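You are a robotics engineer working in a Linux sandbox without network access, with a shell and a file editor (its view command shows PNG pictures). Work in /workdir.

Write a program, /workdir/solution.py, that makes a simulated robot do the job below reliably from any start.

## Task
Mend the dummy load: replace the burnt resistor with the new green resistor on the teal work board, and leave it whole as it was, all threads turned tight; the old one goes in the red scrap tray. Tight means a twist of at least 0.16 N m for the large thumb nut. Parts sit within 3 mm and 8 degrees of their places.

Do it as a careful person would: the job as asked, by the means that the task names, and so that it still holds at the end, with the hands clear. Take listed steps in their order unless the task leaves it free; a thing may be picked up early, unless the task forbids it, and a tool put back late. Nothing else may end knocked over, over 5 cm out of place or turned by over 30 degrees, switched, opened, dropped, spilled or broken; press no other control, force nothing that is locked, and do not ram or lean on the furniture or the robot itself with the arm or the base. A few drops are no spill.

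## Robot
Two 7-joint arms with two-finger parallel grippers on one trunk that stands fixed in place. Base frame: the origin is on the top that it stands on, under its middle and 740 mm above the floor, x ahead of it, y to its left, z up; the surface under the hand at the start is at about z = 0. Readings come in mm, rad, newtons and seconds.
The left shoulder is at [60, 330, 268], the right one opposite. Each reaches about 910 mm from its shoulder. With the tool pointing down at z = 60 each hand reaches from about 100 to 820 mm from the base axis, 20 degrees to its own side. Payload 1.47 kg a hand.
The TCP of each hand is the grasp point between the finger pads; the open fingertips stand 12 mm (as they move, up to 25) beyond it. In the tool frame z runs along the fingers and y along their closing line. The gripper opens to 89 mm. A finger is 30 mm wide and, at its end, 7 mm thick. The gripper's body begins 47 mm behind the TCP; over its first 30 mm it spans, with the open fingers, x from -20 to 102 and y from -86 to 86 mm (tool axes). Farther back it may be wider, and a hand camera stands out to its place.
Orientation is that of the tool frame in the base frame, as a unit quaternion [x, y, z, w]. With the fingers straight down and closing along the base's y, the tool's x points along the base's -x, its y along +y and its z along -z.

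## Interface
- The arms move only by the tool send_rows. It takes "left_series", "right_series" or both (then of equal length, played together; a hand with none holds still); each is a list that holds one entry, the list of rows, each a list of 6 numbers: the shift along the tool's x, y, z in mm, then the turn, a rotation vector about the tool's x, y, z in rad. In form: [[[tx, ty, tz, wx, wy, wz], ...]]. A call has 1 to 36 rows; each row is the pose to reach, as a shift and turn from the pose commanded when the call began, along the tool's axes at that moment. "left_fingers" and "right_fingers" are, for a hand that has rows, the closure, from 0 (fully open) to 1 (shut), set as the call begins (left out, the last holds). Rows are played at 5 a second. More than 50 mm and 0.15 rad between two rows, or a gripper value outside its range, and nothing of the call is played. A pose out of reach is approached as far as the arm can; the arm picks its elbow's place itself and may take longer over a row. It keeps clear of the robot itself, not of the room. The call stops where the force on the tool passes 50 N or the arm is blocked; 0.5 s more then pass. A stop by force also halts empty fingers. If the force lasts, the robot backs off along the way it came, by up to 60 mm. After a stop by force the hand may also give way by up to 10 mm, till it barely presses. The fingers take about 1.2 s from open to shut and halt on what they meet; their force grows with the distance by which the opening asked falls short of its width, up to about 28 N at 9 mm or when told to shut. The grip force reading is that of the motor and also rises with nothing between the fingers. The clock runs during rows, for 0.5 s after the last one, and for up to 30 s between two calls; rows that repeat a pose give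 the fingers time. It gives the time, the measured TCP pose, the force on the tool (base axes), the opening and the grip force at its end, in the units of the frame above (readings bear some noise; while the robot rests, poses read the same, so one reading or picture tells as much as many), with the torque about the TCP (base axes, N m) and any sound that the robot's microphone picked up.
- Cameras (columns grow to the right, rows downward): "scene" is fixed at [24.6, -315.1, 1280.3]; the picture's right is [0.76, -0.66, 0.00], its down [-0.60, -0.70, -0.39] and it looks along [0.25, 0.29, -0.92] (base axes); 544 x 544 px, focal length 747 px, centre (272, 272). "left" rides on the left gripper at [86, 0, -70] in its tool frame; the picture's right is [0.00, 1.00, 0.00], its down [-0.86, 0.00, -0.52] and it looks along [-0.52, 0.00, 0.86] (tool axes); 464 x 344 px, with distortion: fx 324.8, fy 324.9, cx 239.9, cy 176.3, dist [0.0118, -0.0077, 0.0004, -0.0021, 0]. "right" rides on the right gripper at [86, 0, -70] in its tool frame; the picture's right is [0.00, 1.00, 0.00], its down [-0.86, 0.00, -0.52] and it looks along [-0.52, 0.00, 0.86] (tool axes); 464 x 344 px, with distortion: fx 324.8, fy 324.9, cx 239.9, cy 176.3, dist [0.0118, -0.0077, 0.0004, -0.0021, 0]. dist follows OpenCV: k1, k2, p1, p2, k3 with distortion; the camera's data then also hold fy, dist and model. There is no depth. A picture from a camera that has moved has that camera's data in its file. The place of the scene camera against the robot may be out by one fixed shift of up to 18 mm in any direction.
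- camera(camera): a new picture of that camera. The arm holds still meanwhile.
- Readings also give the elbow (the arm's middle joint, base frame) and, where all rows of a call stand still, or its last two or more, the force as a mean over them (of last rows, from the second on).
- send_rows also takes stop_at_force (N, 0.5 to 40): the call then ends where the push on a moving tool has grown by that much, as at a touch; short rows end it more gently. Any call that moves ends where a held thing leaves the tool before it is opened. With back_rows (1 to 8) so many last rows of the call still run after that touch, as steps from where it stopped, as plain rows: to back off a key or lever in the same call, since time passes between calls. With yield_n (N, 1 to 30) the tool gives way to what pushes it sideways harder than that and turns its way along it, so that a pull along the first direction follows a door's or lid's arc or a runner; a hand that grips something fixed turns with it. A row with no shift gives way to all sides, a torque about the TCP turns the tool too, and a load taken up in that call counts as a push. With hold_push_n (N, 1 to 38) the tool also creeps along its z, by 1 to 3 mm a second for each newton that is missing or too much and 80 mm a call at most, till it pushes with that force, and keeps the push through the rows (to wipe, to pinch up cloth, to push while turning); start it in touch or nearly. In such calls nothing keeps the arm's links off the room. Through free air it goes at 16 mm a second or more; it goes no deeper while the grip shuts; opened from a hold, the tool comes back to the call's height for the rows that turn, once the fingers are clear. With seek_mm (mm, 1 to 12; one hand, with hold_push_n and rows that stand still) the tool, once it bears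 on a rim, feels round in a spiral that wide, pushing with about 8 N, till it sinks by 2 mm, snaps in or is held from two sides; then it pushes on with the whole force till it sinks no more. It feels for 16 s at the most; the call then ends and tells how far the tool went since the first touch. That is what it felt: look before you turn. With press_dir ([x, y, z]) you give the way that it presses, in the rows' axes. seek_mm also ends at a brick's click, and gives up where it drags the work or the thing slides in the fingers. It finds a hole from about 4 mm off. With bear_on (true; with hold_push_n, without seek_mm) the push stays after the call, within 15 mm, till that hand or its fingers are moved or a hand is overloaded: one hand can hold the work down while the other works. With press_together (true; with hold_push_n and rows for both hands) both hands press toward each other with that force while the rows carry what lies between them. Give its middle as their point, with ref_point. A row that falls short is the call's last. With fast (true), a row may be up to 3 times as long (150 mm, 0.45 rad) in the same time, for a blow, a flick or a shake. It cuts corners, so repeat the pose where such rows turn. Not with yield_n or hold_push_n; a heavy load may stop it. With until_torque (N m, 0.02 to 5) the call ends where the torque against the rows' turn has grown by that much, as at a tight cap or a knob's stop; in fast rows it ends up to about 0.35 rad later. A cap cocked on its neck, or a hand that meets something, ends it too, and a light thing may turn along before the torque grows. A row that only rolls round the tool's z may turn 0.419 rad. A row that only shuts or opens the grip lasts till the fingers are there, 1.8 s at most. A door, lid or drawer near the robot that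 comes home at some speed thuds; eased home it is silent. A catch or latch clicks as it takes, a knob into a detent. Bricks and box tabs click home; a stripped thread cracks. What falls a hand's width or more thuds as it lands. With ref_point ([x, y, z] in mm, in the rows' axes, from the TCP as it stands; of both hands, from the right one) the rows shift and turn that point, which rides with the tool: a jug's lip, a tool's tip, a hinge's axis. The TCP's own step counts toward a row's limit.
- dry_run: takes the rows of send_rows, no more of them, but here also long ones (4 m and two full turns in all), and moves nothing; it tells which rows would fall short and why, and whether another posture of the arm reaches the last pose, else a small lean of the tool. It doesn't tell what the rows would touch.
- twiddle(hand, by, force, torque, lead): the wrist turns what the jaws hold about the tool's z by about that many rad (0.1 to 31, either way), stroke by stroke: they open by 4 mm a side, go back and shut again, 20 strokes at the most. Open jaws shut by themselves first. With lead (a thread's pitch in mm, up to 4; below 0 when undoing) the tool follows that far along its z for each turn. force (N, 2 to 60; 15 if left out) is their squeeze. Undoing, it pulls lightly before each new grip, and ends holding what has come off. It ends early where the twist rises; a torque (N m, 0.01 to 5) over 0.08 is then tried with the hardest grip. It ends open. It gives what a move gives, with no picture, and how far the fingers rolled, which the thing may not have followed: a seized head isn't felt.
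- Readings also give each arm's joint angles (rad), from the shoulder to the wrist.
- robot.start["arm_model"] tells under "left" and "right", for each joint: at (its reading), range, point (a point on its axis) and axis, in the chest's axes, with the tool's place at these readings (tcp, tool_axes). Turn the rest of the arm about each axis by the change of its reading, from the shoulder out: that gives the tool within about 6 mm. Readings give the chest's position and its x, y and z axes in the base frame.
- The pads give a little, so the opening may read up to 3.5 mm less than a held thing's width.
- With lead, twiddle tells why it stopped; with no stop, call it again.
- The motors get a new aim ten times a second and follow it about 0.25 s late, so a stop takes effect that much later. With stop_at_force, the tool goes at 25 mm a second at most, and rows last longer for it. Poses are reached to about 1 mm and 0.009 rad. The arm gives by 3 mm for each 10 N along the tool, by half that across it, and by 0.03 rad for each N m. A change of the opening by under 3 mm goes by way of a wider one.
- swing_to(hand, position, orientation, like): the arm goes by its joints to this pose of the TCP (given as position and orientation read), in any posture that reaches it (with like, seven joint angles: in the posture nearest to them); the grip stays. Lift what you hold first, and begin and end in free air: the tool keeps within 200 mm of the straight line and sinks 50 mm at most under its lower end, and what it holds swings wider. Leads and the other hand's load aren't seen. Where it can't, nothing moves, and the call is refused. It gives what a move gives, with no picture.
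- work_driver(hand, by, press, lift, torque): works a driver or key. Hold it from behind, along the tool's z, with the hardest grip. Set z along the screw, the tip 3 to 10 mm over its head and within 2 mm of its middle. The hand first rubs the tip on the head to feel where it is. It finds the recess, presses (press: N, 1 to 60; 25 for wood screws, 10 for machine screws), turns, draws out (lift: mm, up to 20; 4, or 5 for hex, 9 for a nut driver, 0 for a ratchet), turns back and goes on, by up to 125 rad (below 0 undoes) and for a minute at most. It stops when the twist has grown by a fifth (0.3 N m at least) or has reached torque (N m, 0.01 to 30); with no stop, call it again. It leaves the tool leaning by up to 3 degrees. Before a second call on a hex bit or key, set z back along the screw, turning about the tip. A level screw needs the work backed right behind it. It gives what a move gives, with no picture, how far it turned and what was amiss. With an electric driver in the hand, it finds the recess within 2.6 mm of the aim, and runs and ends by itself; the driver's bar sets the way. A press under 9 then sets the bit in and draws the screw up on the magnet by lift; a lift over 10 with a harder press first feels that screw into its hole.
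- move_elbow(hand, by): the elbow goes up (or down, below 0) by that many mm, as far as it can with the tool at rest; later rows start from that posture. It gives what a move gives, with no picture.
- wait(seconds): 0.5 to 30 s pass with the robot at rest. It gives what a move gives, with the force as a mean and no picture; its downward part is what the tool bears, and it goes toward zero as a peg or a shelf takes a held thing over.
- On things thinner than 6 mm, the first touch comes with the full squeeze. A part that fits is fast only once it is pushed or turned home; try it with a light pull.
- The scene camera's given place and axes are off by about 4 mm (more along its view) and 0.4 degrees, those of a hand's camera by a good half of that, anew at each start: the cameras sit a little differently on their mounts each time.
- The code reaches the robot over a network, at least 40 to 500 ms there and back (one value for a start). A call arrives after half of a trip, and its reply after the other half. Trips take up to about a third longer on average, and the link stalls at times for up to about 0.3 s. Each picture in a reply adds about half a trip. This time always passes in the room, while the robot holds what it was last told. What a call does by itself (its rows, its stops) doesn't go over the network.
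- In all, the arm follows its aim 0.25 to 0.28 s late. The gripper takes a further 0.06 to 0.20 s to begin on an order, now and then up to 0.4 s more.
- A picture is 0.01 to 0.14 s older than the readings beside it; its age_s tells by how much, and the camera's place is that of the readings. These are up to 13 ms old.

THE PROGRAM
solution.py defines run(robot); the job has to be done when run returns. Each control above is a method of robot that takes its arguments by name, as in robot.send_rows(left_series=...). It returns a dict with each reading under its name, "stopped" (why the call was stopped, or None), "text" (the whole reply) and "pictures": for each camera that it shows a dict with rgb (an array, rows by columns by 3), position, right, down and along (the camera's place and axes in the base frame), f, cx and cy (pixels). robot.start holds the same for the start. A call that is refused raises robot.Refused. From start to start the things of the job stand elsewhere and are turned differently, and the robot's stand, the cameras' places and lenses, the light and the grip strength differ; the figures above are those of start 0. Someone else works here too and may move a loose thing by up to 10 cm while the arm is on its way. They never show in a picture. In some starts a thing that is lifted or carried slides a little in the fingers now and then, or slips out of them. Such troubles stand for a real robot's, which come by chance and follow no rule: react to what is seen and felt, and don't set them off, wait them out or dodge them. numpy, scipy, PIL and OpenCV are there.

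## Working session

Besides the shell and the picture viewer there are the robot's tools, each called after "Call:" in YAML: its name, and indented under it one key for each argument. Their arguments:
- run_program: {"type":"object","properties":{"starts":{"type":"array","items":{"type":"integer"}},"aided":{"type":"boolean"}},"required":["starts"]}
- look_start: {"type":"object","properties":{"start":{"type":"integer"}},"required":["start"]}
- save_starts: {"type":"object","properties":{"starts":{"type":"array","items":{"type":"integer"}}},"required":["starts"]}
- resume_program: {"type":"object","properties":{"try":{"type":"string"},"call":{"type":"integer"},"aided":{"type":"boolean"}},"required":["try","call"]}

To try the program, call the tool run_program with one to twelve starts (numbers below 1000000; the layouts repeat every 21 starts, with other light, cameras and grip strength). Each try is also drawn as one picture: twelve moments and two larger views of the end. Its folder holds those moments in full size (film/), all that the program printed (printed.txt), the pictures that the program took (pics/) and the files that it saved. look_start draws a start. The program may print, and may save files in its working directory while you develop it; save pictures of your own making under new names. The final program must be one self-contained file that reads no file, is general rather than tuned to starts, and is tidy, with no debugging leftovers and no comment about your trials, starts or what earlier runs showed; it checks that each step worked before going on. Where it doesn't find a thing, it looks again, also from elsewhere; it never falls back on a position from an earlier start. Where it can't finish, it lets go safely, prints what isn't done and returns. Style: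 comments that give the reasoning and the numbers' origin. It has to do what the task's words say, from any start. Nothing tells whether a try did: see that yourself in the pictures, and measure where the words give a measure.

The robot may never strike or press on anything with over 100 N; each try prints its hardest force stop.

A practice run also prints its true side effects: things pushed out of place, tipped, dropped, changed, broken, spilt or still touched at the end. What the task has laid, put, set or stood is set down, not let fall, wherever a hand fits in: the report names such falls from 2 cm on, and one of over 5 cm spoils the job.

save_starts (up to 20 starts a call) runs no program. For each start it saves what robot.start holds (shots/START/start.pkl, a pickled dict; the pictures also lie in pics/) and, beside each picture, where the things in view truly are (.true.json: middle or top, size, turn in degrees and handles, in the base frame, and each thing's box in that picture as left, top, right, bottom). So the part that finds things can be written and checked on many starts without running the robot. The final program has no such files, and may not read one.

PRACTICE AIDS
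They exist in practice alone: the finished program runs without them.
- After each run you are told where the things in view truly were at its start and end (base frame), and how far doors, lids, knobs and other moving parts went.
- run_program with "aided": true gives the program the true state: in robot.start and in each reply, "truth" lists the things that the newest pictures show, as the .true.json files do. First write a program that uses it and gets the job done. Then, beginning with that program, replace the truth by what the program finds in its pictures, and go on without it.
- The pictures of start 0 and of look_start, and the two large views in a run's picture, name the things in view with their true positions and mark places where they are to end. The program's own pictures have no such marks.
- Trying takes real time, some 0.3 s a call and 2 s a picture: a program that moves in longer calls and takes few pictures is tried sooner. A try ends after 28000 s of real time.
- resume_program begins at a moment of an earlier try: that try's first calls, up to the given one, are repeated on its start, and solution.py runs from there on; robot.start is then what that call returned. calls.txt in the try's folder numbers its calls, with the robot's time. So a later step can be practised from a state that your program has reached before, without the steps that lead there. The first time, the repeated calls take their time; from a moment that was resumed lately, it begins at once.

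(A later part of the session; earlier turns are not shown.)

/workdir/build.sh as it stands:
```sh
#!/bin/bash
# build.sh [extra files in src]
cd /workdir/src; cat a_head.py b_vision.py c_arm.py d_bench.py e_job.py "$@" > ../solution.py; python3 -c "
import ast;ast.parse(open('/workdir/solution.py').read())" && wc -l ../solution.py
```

```bash
cd /workdir; ./build.sh; cp solution.py tmp/solution_v9a.py; cp -r src src_v9a; for s in 52 57 55; do echo "=== $s"; grep -n -A200 DROP runs/044_start$s/log.txt | cut -c1-220 | head -90; done
```

```text
1869 ../solution.py
=== 52
266:DROP [406.5  36.8  79. ] 89.9954675988834 -1 -> [([468.0, 37.0, 32.0], 90.0, 90)]
267-#231 t426.3 send_rows {} p [360.5 130.3 328.2] yaw -34 q3 -0.1 q7 0.0 F [-0.4  0.5 -0.7] Tz 0.0 w 67.5 
268-#232 t427.4 swing_to {'hand': 'left'} p [360.4 130.4 327.9] yaw -34 q3 0.0 q7 -0.0 F [ 0.9 -0.5 -0.4] Tz 0.01 w 67.5 
269-#233 t429.7 send_rows {} p [380.2  37.  225.4] yaw -0 q3 0.6 q7 1.1 F [-1.2 -0.2  0. ] Tz 0.01 w 67.5 
270-PIC 31 practice>right_cover>find_dropped_cover>shows_it>look_down
271-  cand cover [('1.24/0.97', [467.7, 37.4, 55.0], [0.0, 1.0, 0.0]), ('0.96/0.49', [469.4, 37.6, 46.0], [-0.0, 1.0, 0.0])] err [ -0.3   0.4 -12. ] tilt 90
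272-#235 t431.6 send_rows {} p [430.2  36.3 226. ] yaw 0 q3 0.6 q7 1.1 F [-0.6  0.   1.1] Tz 0.06 w 67.5 
273-PIC 32 practice>right_cover>find_dropped_cover>shows_it>look_down
274-  cand cover [('1.19/0.94', [467.8, 36.9, 55.0], [-0.0, 1.0, 0.0]), ('0.93/0.43', [468.0, 37.2, 46.0], [-0.0, 1.0, 0.0])] err [ -0.2  -0.1 -12. ] tilt 90
275-  dropped (164.0, 70.0) [467.8  36.9  55. ] [-0.0, 1.0, 0.0] [([468.0, 37.0, 32.0], 90.0, 90)]
276-#237 t435.4 send_rows {} p [321.4  36.3 213.6] yaw -90 q3 0.1 q7 -0.8 F [ 0.  -0.4 -0.4] Tz -0.03 w 67.5 
277-PIC 33 practice>right_cover>find_crown
278-  crown -1.0
279-#240 t439.1 send_rows {} p [394.   47.9 213. ] yaw 0 q3 0.2 q7 0.7 F [ 0.6 -0.5  0. ] Tz -0.01 w 67.5 
280-#241 t442.4 send_rows {} p [466.7  56.2 214.6] yaw 90 q3 0.1 q7 2.2 F [-1.7  0.5 -0.2] Tz 0.0 w 67.5 
281-PIC 34 practice>right_cover>find>confirm
282-  cand cover [('1.21/0.96', [468.0, 36.9, 55.0], [-0.0, 1.0, 0.0]), ('1.21/0.96', [468.0, 36.9, 55.0], [-0.0, 1.0, 0.0])] err [  0.   -0.1 -12. ] tilt 90
283-#244 t444.4 send_rows {'left_fingers': 0.0} p [466.5  56.2 214.5] yaw 90 q3 0.1 q7 2.2 F [-0.9  0.   0.6] Tz -0.03 w 88.4 
284-#245 t445.7 send_rows {} p [467.2  38.2 213.7] yaw 90 q3 0.1 q7 2.2 F [ 0.1  0.2 -0.1] Tz 0.0 w 88.4 
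285-#246 t451.5 send_rows {'stop_at_force': 6} p [468.5  35.4  90.7] yaw 90 q3 0.1 q7 2.2 F [ 0.7  0.6 -0.4] Tz 0.02 w 88.4 
286-PIC 35 practice>right_cover>pick_up>reach_for>stays
287-  cand cover [('1.19/0.97', [468.0, 37.0, 55.0], [0.0, 1.0, 0.0]), ('1.15/0.27', [469.2, 31.9, 55.0], [-0.02, 1.0, 0.0])] err [  0.   0. -12.] tilt 90
288-#248 t454.2 send_rows {'stop_at_force': 6} p [467.3  36.7  54. ] yaw 90 q3 0.1 q7 2.2 F [ 0.1  0.2 -0.7] Tz 0.02 w 88.4 
289-PIC 36 practice>right_cover>pick_up>reach_for>stays
290-  cand cover [('1.23/0.87', [467.8, 37.1, 55.0], [0.0, 1.0, 0.0]), ('1.23/0.87', [467.8, 37.1, 55.0], [0.0, 1.0, 0.0])] err [ -0.2   0.1 -12. ] tilt 90
291-  grasp cover [467.8  37.1  55. ] [0.0, 1.0, 0.0] off [0. 0. 1.] yaw 90 pitch 0 w 70 False err [ -0.2   0.1 -12. ] tilt 90
292-== t454 reach_for cover
293-#250 t456.6 send_rows {'left_fingers': 1.0} p [467.8  36.7  54.5] yaw 90 q3 0.1 q7 2.2 F [-0.2 -0.5  0.3] Tz 0.05 w 69.9 
294-#251 t458.5 send_rows {'stop_at_force': 15} p [465.6  36.8  80.7] yaw 90 q3 0.1 q7 2.2 F [ 0.5 -1.3 -2.3] Tz 0.01 w 69.9 
295-== t458 pick_up cover
296-  spot cover [334.5 228.8  55. ] [1.0, 0.0, 0.0] yaw -0 pitch 0
297-#264 t464.4 send_rows {} p [466.8  37.5 196.5] yaw 90 q3 0.1 q7 2.2 F [ 1.4  0.1 -0.4] Tz -0.03 w 0.4 ['stopped in row 6 (left hand): the held thing left the tool; the commanded pose is now the measured one']
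298-#265 t466.1 wait {'seconds': 1.0} p [466.4  37.5 196.8] yaw 90 q3 0.1 q7 2.2 F [ 0.7 -0.4  0.4] Tz -0.01 w 0.4 
299-#266 t468.0 send_rows {'left_fingers': 0.21} p [466.5  37.6 196.7] yaw 90 q3 0.1 q7 2.2 F [ 0.1 -0.1 -0.2] Tz -0.04 w 69.3 
300-  !! lay_down Setback('it slipped out of the fingers')
301-SETBACK The cover: it slipped out of the fingers. Trying again.
302-#267 t469.3 send_rows {} p [467.4  37.  214.1] yaw 90 q3 0.1 q7 2.2 F [-0.4 -0.2 -0.6] Tz -0.01 w 69.3 
303-#268 t470.2 swing_to {'hand': 'left'} p [467.   37.  215.2] yaw 90 q3 0.1 q7 2.2 F [-0.2  0.9 -0.1] Tz 0.0 w 69.3 
304-#269 t474.2 send_rows {} p [358.7 129.9 328.3] yaw -34 q3 0.0 q7 -0.0 F [ 0.3 -0.5  0.3] Tz -0.01 w 69.3 
305-#270 t475.2 swing_to {'hand': 'left'} p [359.9 129.6 328.6] yaw -34 q3 0.0 q7 -0.0 F [-0.2  0.2 -0.5] Tz -0.02 w 69.3 
306-#271 t477.4 send_rows {} p [429.5  38.4 227.3] yaw 0 q3 0.5 q7 1.1 F [-1.   0.1  0.1] Tz -0.04 w 69.3 
307-PIC 37 practice>right_cover>find_dropped_cover>shows_it>look_down
308-  cand cover [('1.13/0.92', [461.1, 38.9, 55.0], [-0.0, 1.0, 0.0]), ('1.03/0.41', [466.6, 38.9, 55.0], [-0.0, 1.0, 0.0])] err [  0.1  -0.1 -12. ] tilt 90
309-#273 t478.9 send_rows {} p [423.7  40.  227. ] yaw 0 q3 0.5 q7 1.1 F [-0.7 -0.2  0.1] Tz -0.02 w 69.3 
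310-PIC 38 practice>right_cover>find_dropped_cover>shows_it>look_down
311-  cand cover [('1.18/0.93', [461.0, 38.9, 55.0], [-0.01, 1.0, 0.0]), ('1.09/0.43', [466.6, 38.9, 55.0], [-0.0, 1.0, 0.0])] err [  0.   -0.1 -12. ] tilt 90
312-  dropped (164.0, 70.0) [461.   38.9  55. ] [-0.01, 1.0, 0.0] [([461.0, 39.0, 32.0], 90.0, 90)]
313-#275 t482.5 send_rows {} p [316.   38.8 214.8] yaw -90 q3 0.0 q7 -0.7 F [0.5 0.1 0.2] Tz 0.02 w 69.3 
314-PIC 39 practice>right_cover>find_crown
315-  crown -1.0
316-#278 t486.3 send_rows {} p [388.4  48.9 215.2] yaw 0 q3 0.1 q7 0.7 F [-0.7  0.7 -0.2] Tz 0.01 w 69.3 
317-#279 t489.6 send_rows {} p [460.4  58.2 215.4] yaw 90 q3 0.1 q7 2.2 F [0.4 0.1 0.2] Tz 0.0 w 69.3 
318-PIC 40 practice>right_cover>find>confirm
319-  cand cover [('1.20/0.97', [461.6, 38.7, 55.0], [-0.01, 1.0, 0.0]), ('1.20/0.97', [461.6, 38.7, 55.0], [-0.01, 1.0, 0.0])] err [  0.6  -0.3 -12. ] tilt 90
320-#282 t491.4 send_rows {'left_fingers': 0.0} p [460.1  58.  215.4] yaw 90 q3 0.1 q7 2.2 F [-0.5  0.6  0.4] Tz 0.02 w 88.4 
321-#283 t492.7 send_rows {} p [461.4  37.7 215.5] yaw 90 q3 0.1 q7 2.2 F [ 0.6 -0.4 -0.5] Tz 0.04 w 88.4 
322-#284 t498.5 send_rows {'stop_at_force': 6} p [460.   39.1  94.1] yaw 90 q3 0.0 q7 2.2 F [-0.6  0.2  0.3] Tz 0.0 w 88.4 
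323-PIC 41 practice>right_cover>pick_up>reach_for>stays
324-  cand cover [('1.20/0.96', [461.4, 38.4, 55.0], [-0.0, 1.0, 0.0]), ('1.20/0.96', [461.4, 38.4, 55.0], [-0.0, 1.0, 0.0])] err [  0.4  -0.6 -12. ] tilt 90
325-#286 t501.2 send_rows {'stop_at_force': 6} p [461.8  38.9  55.9] yaw 90 q3 0.0 q7 2.2 F [ 0.5  0.5 -0.2] Tz 0.03 w 88.4 
326-PIC 42 practice>right_cover>pick_up>reach_for>stays
327-  cand cover [('1.24/0.74', [461.4, 38.1, 55.0], [-0.0, 1.0, 0.0]), ('1.24/0.74', [461.4, 38.1, 55.0], [-0.0, 1.0, 0.0])] err [  0.4  -0.9 -12. ] tilt 90
328-  grasp cover [461.4  38.1  55. ] [-0.0, 1.0, 0.0] off [0. 0. 1.] yaw 90 pitch 0 w 70 False err [  0.4  -0.9 -12. ] tilt 90
329-== t501 reach_for cover
330-#288 t503.6 send_rows {'left_fingers': 1.0} p [461.5  39.   55.9] yaw 90 q3 0.0 q7 2.2 F [0.1 0.5 0.3] Tz 0.03 w 70.1 
331-#289 t505.4 send_rows {'stop_at_force': 15} p [461.7  38.6  81.8] yaw 90 q3 0.0 q7 2.2 F [-0.8  0.5 -1. ] Tz -0.01 w 70.1 
332-== t505 pick_up cover
333-  spot cover [334.5 228.8  55. ] [1.0, 0.0, 0.0] yaw -0 pitch 0
334-#297 t510.2 send_rows {} p [460.9  39.2 197.5] yaw 90 q3 0.0 q7 2.2 F [-0.8  0.4 -1.7] Tz 0.0 w 70.1 
335-#298 t512.9 send_rows {} p [332.7 229.8 197.2] yaw 90 q3 -0.1 q7 2.0 F [ 0.5 -0.6 -2.4] Tz 0.03 w 70.1 
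336-#299 t514.6 send_rows {} p [334.  228.7 132. ] yaw 90 q3 -0.1 q7 2.0 F [-0.1  0.4 -1.5] Tz 0.03 w 70.1 
337-#300 t517.9 send_rows {} p [334.2 228.3 132.2] yaw 0 q3 -0.4 q7 0.6 F [ 0.  -0.8 -2.7] Tz 0.02 w 70.1 
338-#301 t521.5 send_rows {'stop_at_force': 4} p [335.4 228.   66.5] yaw 0 q3 -0.5 q7 0.5 F [ 0.  -1.1 -2.6] Tz -0.01 w 70.1 
339-#302 t523.2 send_rows {'stop_at_force': 3} p [334.7 228.6  56.3] yaw 0 q3 -0.5 q7 0.5 F [-0.3 -0.3 -2.6] Tz 0.04 w 70.1 ["stopped in row 5 (left hand): the force on the tool changed by as much as was asked; the comma
340-#303 t524.5 send_rows {'left_fingers': 0.06} p [334.8 228.6  56.4] yaw 0 q3 -0.5 q7 0.5 F [0.5 0.3 0. ] Tz -0.01 w 84.6 
341-#305 t526.5 send_rows {} p [337.3 228.9 213.8] yaw 0 q3 -0.4 q7 0.6 F [-1.   1.  -0.1] Tz -0.03 w 84.6 
342-#306 t527.8 send_rows {} p [355.2 228.4 215.1] yaw 0 q3 -0.4 q7 0.5 F [ 0.   0.8 -0.3] Tz 0.03 w 84.6 
343-PIC 43 practice>right_cover>lay_down>find>confirm
344-  cand cover [('1.18/0.98', [334.6, 229.2, 55.0], [1.0, 0.0, 0.0]), ('1.18/0.97', [334.6, 229.2, 55.0], [1.0, 0.0, 0.0])] err [ -0.4   0.2 -12. ] tilt 90
345-== t528 lay_down cover
346-#308 t530.3 send_rows {} p [358.7 130.1 328.8] yaw -34 q3 -0.3 q7 0.1 F [-0.2 -0.8 -0.1] Tz -0.02 w 84.6 
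347-#309 t531.7 swing_to {'hand': 'left'} p [360.1 129.9 327.2] yaw -34 q3 0.0 q7 -0.0 F [-0.5  0.1  0.6] Tz -0.03 w 84.6 
348-#310 t534.0 send_rows {} p [297.2 229.  225.6] yaw 0 q3 0.2 q7 0.5 F [-0.3 -0.1 -0.1] Tz 0.01 w 84.6 
349-PIC 44 practice>right_cover>find_dropped_cover>shows_it>look_down
350-  cand cover [('1.19/0.98', [334.3, 229.4, 55.0], [1.0, 0.0, 0.0]), ('1.19/0.98', [334.3, 229.4, 55.0], [1.0, 0.0, 0.0])] err [ -0.7   0.4 -12. ] tilt 90
351-#312 t535.5 send_rows {} p [296.1 229.  225.6] yaw 0 q3 0.2 q7 0.5 F [ 0.3 -0.2 -0.2] Tz -0.03 w 84.6 
352-PIC 45 practice>right_cover>find_dropped_cover>shows_it>look_down
353-  cand cover [('1.21/0.97', [334.2, 229.4, 55.0], [1.0, 0.0, 0.0]), ('1.21/0.97', [334.2, 229.4, 55.0], [1.0, 0.0, 0.0])] err [ -0.8   0.4 -12. ] tilt 90
354-  dropped (164.0, 70.0) [334.2 229.4  55. ] [1.0, 0.0, 0.0] [([335.0, 229.0, 32.0], 0.0, 90)]
355-#314 t537.7 send_rows {} p [335.6  84.3 216.6] yaw 0 q3 0.3 q7 0.6 F [0. 0. 0.] Tz -0.04 w 84.6 
=== 57
219:DROP [345.5 252.2  79. ] 0.022818017067380868 1 -> [([345.0, 305.0, 32.0], -1.0, 90)]
220-#202 t379.7 send_rows {} p [359.  127.7 327.5] yaw -34 q3 0.2 q7 -0.1 F [ 0.1 -0.5 -0.3] Tz -0.01 w 67.7 
221-#203 t380.9 swing_to {'hand': 'left'} p [359.6 130.2 327.6] yaw -34 q3 0.0 q7 -0.0 F [0.2 0.2 0.1] Tz 0.02 w 67.7 
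222-#204 t383.3 send_rows {} p [307.8 264.2 224.5] yaw 0 q3 0.1 q7 0.4 F [ 0.   0.5 -0.8] Tz 0.01 w 67.7 
223-PIC 24 practice>right_cover>find_dropped_cover>shows_it>look_down
224-  cand cover [('1.23/0.85', [344.9, 305.4, 55.0], [-1.0, 0.01, 0.0])] err [ -0.1   0.4 -12. ] tilt 90
225-#206 t385.1 send_rows {} p [306.8 305.7 224.4] yaw 0 q3 -0.0 q7 0.2 F [-0.1 -0.7 -0.4] Tz -0.02 w 67.7 
226-PIC 25 practice>right_cover>find_dropped_cover>shows_it>look_down
227-  cand cover [('1.23/0.83', [345.3, 305.1, 55.0], [-1.0, 0.01, 0.0])] err [  0.3   0.1 -12. ] tilt 90
228-  dropped (164.0, 70.0) [345.3 305.1  55. ] [1.0, -0.01, -0.0] [([345.0, 305.0, 32.0], -1.0, 90)]
229-#208 t387.4 send_rows {} p [344.5 160.7 216. ] yaw -1 q3 0.2 q7 0.5 F [1.  0.8 0.6] Tz 0.03 w 67.7 
230-PIC 26 practice>right_cover>find_crown
231-  crown 1.0
232-#211 t390.0 send_rows {} p [365.7 305.6 215.6] yaw -0 q3 -0.1 q7 0.1 F [-0.6 -0.2  0.2] Tz 0.01 w 67.7 
233-PIC 27 practice>right_cover>find>confirm
234-  cand cover [('1.23/0.90', [345.3, 304.7, 55.0], [1.0, -0.01, 0.0]), ('1.23/0.90', [345.3, 304.7, 55.0], [-1.0, 0.01, 0.0])] err [  0.3  -0.3 -12. ] tilt 90
235-#214 t392.2 send_rows {'left_fingers': 0.0} p [365.7 305.3 215.5] yaw -0 q3 -0.1 q7 0.1 F [ 0.6 -0.3  0.5] Tz 0.01 w 89.0 
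236-#215 t393.6 send_rows {} p [345.6 305.2 214.7] yaw -0 q3 -0.1 q7 0.1 F [0.  0.2 0. ] Tz -0.02 w 89.0 
237-#216 t399.4 send_rows {'stop_at_force': 6} p [345.4 304.7  92.8] yaw -0 q3 -0.1 q7 0.1 F [ 0.6 -0.1 -0.4] Tz -0.01 w 89.0 
238-PIC 28 practice>right_cover>pick_up>reach_for>stays
239-  cand cover [('1.18/0.82', [345.5, 304.7, 55.0], [1.0, -0.01, 0.0]), ('1.18/0.82', [345.5, 304.7, 55.0], [-1.0, 0.01, 0.0])] err [  0.5  -0.3 -12. ] tilt 90
240-#218 t402.3 send_rows {'stop_at_force': 6} p [345.4 304.7  56.1] yaw -0 q3 -0.1 q7 0.1 F [-0.8  0.5 -0.6] Tz 0.01 w 89.0 
241-PIC 29 practice>right_cover>pick_up>reach_for>stays
242-  cand cover [('1.16/0.78', [345.8, 304.6, 55.0], [1.0, -0.01, 0.0]), ('1.05/0.19', [340.6, 305.3, 55.0], [1.0, 0.02, 0.0])] err [  0.8  -0.4 -12. ] tilt 90
243-  grasp cover [345.8 304.6  55. ] [1.0, -0.01, 0.0] off [0. 0. 1.] yaw -1 pitch 0 w 70 False err [  0.8  -0.4 -12. ] tilt 90
244-== t402 reach_for cover
245-#220 t404.8 send_rows {'left_fingers': 1.0} p [345.4 304.8  56.4] yaw -0 q3 -0.1 q7 0.1 F [-0.9  0.   0.6] Tz 0.0 w 70.1 
246-#221 t406.7 send_rows {'stop_at_force': 15} p [345.9 303.6  80.7] yaw -0 q3 -0.1 q7 0.1 F [-0.1 -0.3 -1.6] Tz 0.0 w 70.1 
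247-== t407 pick_up cover
248-  spot cover [381.5 228.2  55. ] [0.7, -0.71, 0.0] yaw -45 pitch 0
249-#226 t411.0 send_rows {} p [346.2 304.1 198.1] yaw -0 q3 -0.1 q7 0.2 F [-0.6 -0.5 -1.3] Tz 0.0 w 70.1 
250-#227 t413.1 send_rows {} p [345.6 305.  197.2] yaw -45 q3 -0.3 q7 -0.5 F [-0.4  0.7 -1.9] Tz -0.03 w 70.1 
251-#228 t414.9 send_rows {} p [382.  227.6 196.8] yaw -45 q3 -0.2 q7 -0.4 F [ 0.1  0.2 -2.5] Tz 0.01 w 70.1 
252-#229 t421.1 send_rows {'stop_at_force': 4} p [380.6 229.5  67.4] yaw -45 q3 -0.2 q7 -0.4 F [-0.9 -0.2 -2.2] Tz 0.01 w 70.1 
253-#230 t422.8 send_rows {'stop_at_force': 3} p [380.4 229.4  56.4] yaw -45 q3 -0.2 q7 -0.5 F [-0.7  0.5 -1.2] Tz 0.04 w 70.1 ["stopped in row 5 (left hand): the force on the tool changed by as much as was asked; the co
254-#231 t424.2 send_rows {'left_fingers': 0.06} p [380.5 229.3  56.5] yaw -45 q3 -0.2 q7 -0.5 F [-1.   0.3  0.6] Tz -0.01 w 84.3 
255-#233 t426.4 send_rows {} p [379.9 229.  215.7] yaw -45 q3 -0.2 q7 -0.4 F [ 0.7 -0.2  0. ] Tz 0.02 w 84.3 
256-#234 t427.7 send_rows {} p [394.9 213.9 215.4] yaw -45 q3 -0.1 q7 -0.4 F [-0.2  0.2 -0.2] Tz -0.03 w 84.3 
257-PIC 30 practice>right_cover>lay_down>find>confirm
258-  cand cover [('1.20/0.92', [380.6, 228.5, 55.0], [0.71, -0.71, 0.0]), ('1.20/0.92', [380.6, 228.5, 55.0], [-0.71, 0.71, 0.0])] err [ -0.4  -0.5 -12. ] tilt 90
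259-== t428 lay_down cover
260-#236 t430.1 send_rows {} p [359.8 131.2 328. ] yaw -34 q3 0.0 q7 -0.0 F [-0.3  0.8 -0.5] Tz 0.03 w 84.3 
261-#237 t431.1 swing_to {'hand': 'left'} p [359.7 129.7 327.9] yaw -34 q3 0.0 q7 -0.0 F [-0.2 -0.1 -0.2] Tz -0.01 w 84.3 
262-#238 t433.4 send_rows {} p [342.5 227.8 225.5] yaw -0 q3 0.2 q7 0.5 F [ 0.  -0.1  0.9] Tz -0.01 w 84.3 
263-PIC 31 practice>right_cover>find_dropped_cover>shows_it>look_down
264-  cand cover [('1.19/0.87', [380.7, 228.8, 55.0], [0.71, -0.71, 0.0]), ('1.19/0.87', [380.7, 228.8, 55.0], [-0.71, 0.71, 0.0])] err [ -0.3  -0.2 -12. ] tilt 90
265-#240 t435.0 send_rows {} p [342.4 227.9 225.2] yaw -0 q3 0.2 q7 0.5 F [-0.6  0.4 -0.3] Tz -0.04 w 84.3 
266-PIC 32 practice>right_cover>find_dropped_cover>shows_it>look_down
267-  cand cover [('1.19/0.88', [380.3, 228.9, 55.0], [0.71, -0.71, 0.0]), ('1.19/0.88', [380.3, 228.9, 55.0], [-0.71, 0.71, 0.0])] err [ -0.7  -0.1 -12. ] tilt 90
268-  dropped (164.0, 70.0) [380.3 228.9  55. ] [0.71, -0.71, 0.0] [([381.0, 229.0, 32.0], -45.0, 90)]
269-#242 t437.9 send_rows {} p [277.4 126.7 215.2] yaw -45 q3 0.0 q7 -0.0 F [ 0.3 -0.4  0.1] Tz -0.02 w 84.3 
270-PIC 33 practice>right_cover>find_crown
271-  crown -1.0
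272-#247 t440.2 send_rows {'left_fingers': 0.0} p [277.5 126.9 215.1] yaw -45 q3 0.0 q7 -0.0 F [-0.3  1.3  0. ] Tz -0.03 w 88.7 
273-#248 t441.7 send_rows {} p [277.8 125.8 263.3] yaw -45 q3 0.0 q7 -0.0 F [0.8 0.7 0.2] Tz 0.02 w 88.7 
274-#249 t444.1 send_rows {} p [344.5 265.2 262.7] yaw -45 q3 -0.6 q7 -0.6 F [-0.8 -0.2  0. ] Tz 0.01 w 88.7 
275-#250 t454.5 send_rows {'stop_at_force': 6} p [345.2 264.4  44.4] yaw -45 q3 -2.2 q7 -0.2 F [-0.3  0.3  0. ] Tz -0.03 w 88.7 
276-#251 t456.6 send_rows {'left_fingers': 1.0} p [345.3 264.6  44.5] yaw -45 q3 -2.2 q7 -0.2 F [ 0.4 -0.2  0.6] Tz -0.09 w 69.3 
277-#252 t457.9 send_rows {'stop_at_force': 10} p [344.8 264.6  54.8] yaw -45 q3 -2.1 q7 -0.2 F [-0.6  0.4 -1.6] Tz 0.04 w 69.3 
278-#253 t461.4 send_rows {'stop_at_force': 10} p [353.5 254.7 116.8] yaw -45 q3 -1.2 q7 0.2 F [-0.6 -0.5 -1.5] Tz -0.01 w 69.3 
279-#254 t464.0 send_rows {'stop_at_force': 10} p [371.2 238.4 151.1] yaw -45 q3 -1.3 q7 0.3 F [ 0.2  0.9 -1.7] Tz -0.02 w 69.3 
280-#255 t466.1 send_rows {'stop_at_force': 10} p [389.5 219.8 151.2] yaw -44 q3 -1.8 q7 0.3 F [ 1.2  0.3 -1.6] Tz 0.0 w 69.3 
281-#256 t469.4 send_rows {'stop_at_force': 10} p [389.2 238.6 151. ] yaw 45 q3 -1.7 q7 0.9 F [ 0.   0.5 -1.2] Tz 0.05 w 69.3 
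282-#257 t471.2 send_rows {'stop_at_force': 3} p [389.6 238.4 141.6] yaw 45 q3 -1.8 q7 0.9 F [-0.1  1.4  0.2] Tz -0.02 w 69.3 ["stopped in row 5 (left hand): the force on the tool changed by as much as was asked; the com
283-#258 t472.7 send_rows {'left_fingers': 0.0} p [389.6 238.5 141.6] yaw 45 q3 -1.8 q7 0.9 F [0.1 0.1 0.5] Tz 0.01 w 88.8 
284-#259 t474.5 send_rows {} p [388.  237.8 263.1] yaw 45 q3 -1.4 q7 1.0 F [-1.2 -0.4 -0.9] Tz 0.0 w 88.8 
285-== t474 tumble [344.9 264.2  55.   -0.8   0.8] [389.5 238.2 151.    0.8  -0.8]
286-#260 t477.8 send_rows {} p [360.1 129.7 328.6] yaw -34 q3 -0.8 q7 0.5 F [0.1 0.8 0. ] Tz -0.01 w 88.8 
287-#261 t480.1 swing_to {'hand': 'left'} p [360.3 130.  327.5] yaw -34 q3 0.0 q7 -0.0 F [ 0.3 -0.8 -0.5] Tz -0.03 w 88.8 
288-#262 t482.6 send_rows {} p [343.1 228.9 226.3] yaw 0 q3 0.2 q7 0.5 F [0.8 0.7 0.3] Tz 0.0 w 88.8 
289-PIC 34 practice>right_cover>find_dropped_cover>shows_it>look_down
290-  cand cover [] 
291-  cand cover [('1.26/0.96', [381.0, 229.9, 173.0], [0.71, -0.71, 0.0]), ('1.26/0.96', [381.0, 229.9, 173.0], [-0.71, 0.71, 0.0])] err [-0.  -0.1 47. ] tilt 90
292-#264 t484.3 send_rows {} p [343.3 228.6 226.3] yaw 0 q3 0.2 q7 0.5 F [0.  0.3 0.6] Tz 0.0 w 88.8 
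293-PIC 35 practice>right_cover>find_dropped_cover>shows_it>look_down
294-  cand cover [] 
295-  cand cover [('1.26/0.98', [381.2, 229.6, 173.0], [0.71, -0.71, 0.0]), ('1.26/0.98', [381.2, 229.6, 173.0], [-0.71, 0.71, 0.0])] err [ 0.2 -0.4 47. ] tilt 90
296-  dropped (70.0, 46.0) [381.2 229.6 173. ] [0.71, -0.71, 0.0] [([381.0, 230.0, 91.0], 135.0, 90)]
297-#266 t485.7 send_rows {'left_fingers': 0.0} p [343.3 228.6 226.3] yaw 0 q3 0.2 q7 0.5 F [ 0.6  0.1 -0.6] Tz 0.0 w 88.8 
298-#267 t487.0 send_rows {} p [343.3 229.9 262.2] yaw 0 q3 0.2 q7 0.5 F [ 1.2  0.2 -0.6] Tz -0.02 w 88.8 
299-#268 t490.4 send_rows {} p [398.7 212.  262.9] yaw -45 q3 -0.0 q7 -0.3 F [-0.2 -0.2 -0.5] Tz 0.01 w 88.8 
300-#269 t496.2 send_rows {'stop_at_force': 6} p [398.  211.5 141. ] yaw -45 q3 -0.0 q7 -0.2 F [-0.6  0.8  0. ] Tz -0.03 w 88.8 
301-#270 t498.7 send_rows {'left_fingers': 1.0} p [398.2 211.5 141.2] yaw -45 q3 -0.0 q7 -0.2 F [0.2 0.  0.8] Tz -0.01 w 46.0 
302-#271 t500.0 send_rows {'stop_at_force': 10} p [398.2 211.4 151.7] yaw -45 q3 -0.0 q7 -0.2 F [-0.3 -0.6 -1.5] Tz 0.0 w 46.0 
303-#272 t502.2 send_rows {'stop_at_force': 10} p [379.5 231.5 163.9] yaw -45 q3 -0.1 q7 -0.4 F [ 0.  -0.3 -1.7] Tz -0.02 w 46.0 
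304-#273 t504.6 send_rows {'stop_at_force': 10} p [358.9 250.6 136.9] yaw -45 q3 -0.3 q7 -0.6 F [-0.2 -0.5 -1.7] Tz 0.03 w 46.0 
305-#274 t509.0 send_rows {'stop_at_force': 10} p [346.  265.2  79.2] yaw -45 q3 -1.9 q7 0.1 F [ 0.6  1.  -2. ] Tz -0.01 w 46.0 
306-#275 t510.8 send_rows {'stop_at_force': 3} p [346.9 265.2  69.8] yaw -45 q3 -2.0 q7 0.1 F [ 0.5 -0.1 -0.9] Tz 0.05 w 46.0 ["stopped in row 5 (left hand): the force on the tool changed by as much as was asked; the com
307-#276 t512.5 send_rows {'left_fingers': 0.0} p [346.8 265.1  69.7] yaw -45 q3 -2.0 q7 0.1 F [ 0.  -0.4  0.2] Tz -0.03 w 88.7 
308-#277 t514.9 send_rows {} p [344.8 264.5 262.6] yaw -45 q3 -0.5 q7 1.6 F [-1.3  0.  -0.4] Tz 0.01 w 88.7 
=== 55
255:DROP [457.7 144.7  79. ] -89.89496911573228 1 -> [([518.0, 145.0, 32.0], -90.0, 90)]
256-#226 t382.8 send_rows {} p [360.  129.1 327.8] yaw -33 q3 0.1 q7 -0.0 F [ 0.4  0.  -0.1] Tz 0.05 w 67.6 
257-#227 t383.9 swing_to {'hand': 'left'} p [360.4 130.4 327.6] yaw -33 q3 0.0 q7 -0.0 F [-0.2 -0.6  0.4] Tz -0.02 w 67.6 
258-#228 t386.1 send_rows {} p [433.1 142.8 225.1] yaw -0 q3 0.3 q7 0.8 F [ 0.8 -0.3  0.3] Tz 0.0 w 67.6 
259-PIC 28 practice>right_cover>find_dropped_cover>shows_it>look_down
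260-  cand cover [('1.23/0.69', [518.1, 145.3, 55.0], [-0.0, 1.0, 0.0])] err [  0.1   0.3 -12. ] tilt 90
261-#230 t387.9 send_rows {} p [480.5 144.9 225. ] yaw -0 q3 0.3 q7 0.8 F [ 0.7  0.5 -0.5] Tz 0.02 w 67.6 
262-PIC 29 practice>right_cover>find_dropped_cover>shows_it>look_down
263-  cand cover [('1.13/0.67', [517.1, 145.6, 55.0], [-0.0, 1.0, 0.0])] err [ -0.9   0.6 -12. ] tilt 90
264-  cand cover [] 
265-#232 t390.2 send_rows {} p [318.7 234.3 345.2] yaw 0 q3 0.1 q7 0.5 F [ 0.   0.4 -0.3] Tz 0.02 w 67.6 
266-PIC 30 practice>right_cover>find_dropped_cover>shows_it>look_down
267-  cand cover [('1.05/0.42', [513.3, 145.6, 55.0], [-0.0, 1.0, 0.0]), ('0.79/0.28', [511.5, 139.9, 60.4], [-0.09, 0.98, 0.2])] err [ -4.7   0.6 -12. ] tilt 90
268-#234 t392.6 send_rows {} p [475.4 145.3 225.7] yaw -0 q3 0.3 q7 0.7 F [ 0.7 -0.3  0.4] Tz 0.0 w 67.6 
269-PIC 31 practice>right_cover>find_dropped_cover>shows_it>look_down
270-  cand cover [('1.14/0.64', [517.1, 145.5, 55.0], [-0.0, 1.0, 0.0])] err [ -0.9   0.5 -12. ] tilt 90
271-  cand cover [] 
272-#236 t394.9 send_rows {} p [316.7  84.4 346.2] yaw -0 q3 0.4 q7 0.8 F [ 0.3 -1.1  0.4] Tz -0.02 w 67.6 
273-PIC 32 practice>right_cover>find_dropped_cover>shows_it>look_down
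274-  cand cover [('1.03/0.43', [512.3, 146.7, 55.0], [-0.0, 1.0, 0.0]), ('0.79/0.42', [509.1, 147.3, 54.5], [0.05, 1.0, 0.0])] err [ -5.7   1.7 -12. ] tilt 90
275-#238 t397.2 send_rows {} p [474.6 146.6 225.2] yaw -0 q3 0.3 q7 0.7 F [-0.1 -0.8 -0.5] Tz 0.01 w 67.6 
276-PIC 33 practice>right_cover>find_dropped_cover>shows_it>look_down
277-  cand cover [('1.16/0.64', [516.9, 145.4, 55.0], [-0.0, 1.0, 0.0])] err [ -1.1   0.4 -12. ] tilt 90
278-  cand cover [] 
279-#240 t400.0 send_rows {} p [317.8 -65.1 346. ] yaw -0 q3 0.8 q7 1.2 F [-0.3  0.4 -0.5] Tz 0.02 w 67.6 
280-PIC 34 practice>right_cover>find_dropped_cover>shows_it>look_down
281-  cand cover [('1.02/0.42', [512.2, 146.5, 55.0], [-0.0, 1.0, 0.0]), ('0.80/0.25', [504.5, 142.4, 70.5], [0.05, 0.99, -0.1])] err [ -5.8   1.5 -12. ] tilt 90
282-#242 t402.8 send_rows {} p [474.9 147.4 225. ] yaw -0 q3 0.3 q7 0.7 F [-0.4  1.   0.4] Tz 0.0 w 67.6 
283-PIC 35 practice>right_cover>find_dropped_cover>shows_it>look_down
284-  cand cover [('1.15/0.64', [517.1, 145.4, 55.0], [-0.0, 1.0, 0.0])] err [ -0.9   0.4 -12. ] tilt 90
285-  cand cover [] 
286-#244 t405.7 send_rows {} p [ 458.3 -145.7  345.4] yaw -0 q3 0.7 q7 1.3 F [-0.4 -0.4  0.1] Tz -0.02 w 67.6 
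287-PIC 36 practice>right_cover>find_dropped_cover>shows_it>look_down
288-  cand cover [] 
289-  cand cover [] 
290-#246 t408.2 send_rows {} p [458.3  84.4 345.6] yaw 0 q3 0.4 q7 0.7 F [-0.2 -0.9 -0.5] Tz -0.03 w 67.6 
291-PIC 37 practice>right_cover>find_dropped_cover>shows_it>look_down
292-  cand cover [('1.21/0.93', [517.9, 145.2, 55.0], [-0.01, 1.0, 0.0])] err [ -0.1   0.2 -12. ] tilt 90
293-#248 t410.3 send_rows {} p [480.3 145.7 226. ] yaw -0 q3 0.4 q7 0.7 F [-0.7 -0.1 -0.4] Tz -0.02 w 67.6 
294-PIC 38 practice>right_cover>find_dropped_cover>shows_it>look_down
295-  cand cover [('1.13/0.60', [517.1, 145.3, 55.0], [-0.0, 1.0, 0.0])] err [ -0.9   0.3 -12. ] tilt 90
296-  cand cover [] 
297-#250 t412.5 send_rows {} p [458.2 315.6 345.4] yaw 0 q3 -0.1 q7 0.2 F [-0.5 -1.2  0.2] Tz 0.01 w 67.6 
298-PIC 39 practice>right_cover>find_dropped_cover>shows_it>look_down
299-  cand cover [('1.20/0.97', [518.6, 145.3, 55.0], [0.0, 1.0, 0.0])] err [  0.6   0.3 -12. ] tilt 90
300-#252 t414.8 send_rows {} p [481.4 145.2 226.2] yaw -0 q3 0.4 q7 0.7 F [0.4 0.9 0.5] Tz -0.01 w 67.6 
301-PIC 40 practice>right_cover>find_dropped_cover>shows_it>look_down
302-  cand cover [('1.12/0.63', [517.0, 145.9, 55.0], [-0.01, 1.0, 0.0])] err [ -1.    0.9 -12. ] tilt 90
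303-  cand cover [] 
304-#254 t417.2 send_rows {} p [248.5 165.  344.5] yaw -0 q3 0.3 q7 0.7 F [1.  0.1 1.2] Tz 0.0 w 67.6 
305-PIC 41 practice>right_cover>find_dropped_cover>shows_it>look_down
306-  cand cover [] 
307-  cand cover [] 
308-#256 t420.0 send_rows {} p [ 248.2 -116.2  345.3] yaw -0 q3 1.2 q7 1.2 F [-0.3  0.1  0.5] Tz -0.03 w 67.6 
309-PIC 42 practice>right_cover>find_dropped_cover>shows_it>look_down
310-  cand cover [] 
311-  cand cover [] 
312-  dropped (164.0, 46.0) [470.7 143.4  79. ] [0.01, -1.0, 0.0] [([518.0, 145.0, 32.0], -90.0, 90)]
313-#259 t423.7 send_rows {} p [470.1 122.9 215.2] yaw -90 q3 0.1 q7 -1.1 F [ 0.2  0.1 -1.4] Tz -0.02 w 67.6 
314-PIC 43 practice>find>confirm
315-  cand cover [] 
316-#262 t427.9 send_rows {} p [488.8 152.1 214.8] yaw 25 q3 0.1 q7 0.8 F [ 0.6 -0.5  0.8] Tz -0.02 w 67.6 
317-PIC 44 practice>find>confirm
318-  cand cover [('0.67/0.49', [519.8, 144.6, 65.8], [-0.01, 1.0, -0.03]), ('0.89/0.21', [523.2, 145.9, 79.0], [0.01, 1.0, 0.0])] err [ 1.8 -0.4 -1.2] tilt 90
319-#264 t430.0 send_rows {} p [433.  143.6 225.4] yaw 0 q3 0.2 q7 0.8 F [ 0.9 -1.  -0.1] Tz 0.01 w 67.6 
320-PIC 45 practice>find>look_down
321-  cand cover [] 
322-#266 t432.4 send_rows {} p [318.  235.  345.3] yaw 0 q3 0.1 q7 0.6 F [-0.9 -0.5 -1.4] Tz 0.0 w 67.6 
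323-PIC 46 practice>find>look_down
324-  cand cover [] 
325-#268 t434.4 send_rows {} p [317.6  83.9 344.9] yaw 0 q3 0.4 q7 0.9 F [-0.7  0.  -0.3] Tz -0.01 w 67.6 
326-PIC 47 practice>find>look_down
327-  cand cover [] 
328-#270 t436.4 send_rows {} p [317.9 -65.4 345.6] yaw 0 q3 0.8 q7 1.2 F [0.2 0.  0.1] Tz 0.03 w 67.6 
329-PIC 48 practice>find>look_down
330-  cand cover [] 
331-#272 t438.4 send_rows {} p [ 458.5 -145.2  345.5] yaw 0 q3 0.9 q7 1.4 F [0.7 0.  0.3] Tz 0.01 w 67.6 
332-PIC 49 practice>find>look_down
333-  cand cover [] 
334-#274 t440.8 send_rows {} p [457.6  85.1 345.5] yaw 0 q3 0.5 q7 0.7 F [0.2 1.  1.2] Tz -0.02 w 67.6 
335-PIC 50 practice>find>look_down
336-  cand cover [] 
337-#276 t443.2 send_rows {} p [458.4 315.4 345.4] yaw 0 q3 -0.0 q7 0.1 F [0.8 0.2 0.3] Tz 0.0 w 67.6 
338-PIC 51 practice>find>look_down
339-  cand cover [] 
340-#278 t445.6 send_rows {} p [247.3 164.6 345.3] yaw 0 q3 0.4 q7 0.5 F [-0.1 -0.1 -0.2] Tz 0.0 w 67.6 
341-PIC 52 practice>find>look_down
342-  cand cover [] 
343-#280 t448.3 send_rows {} p [ 248.5 -115.1  345.1] yaw 0 q3 1.2 q7 1.0 F [-0.5  1.3 -0.3] Tz 0.05 w 67.6 
344-PIC 53 practice>find>look_down
```

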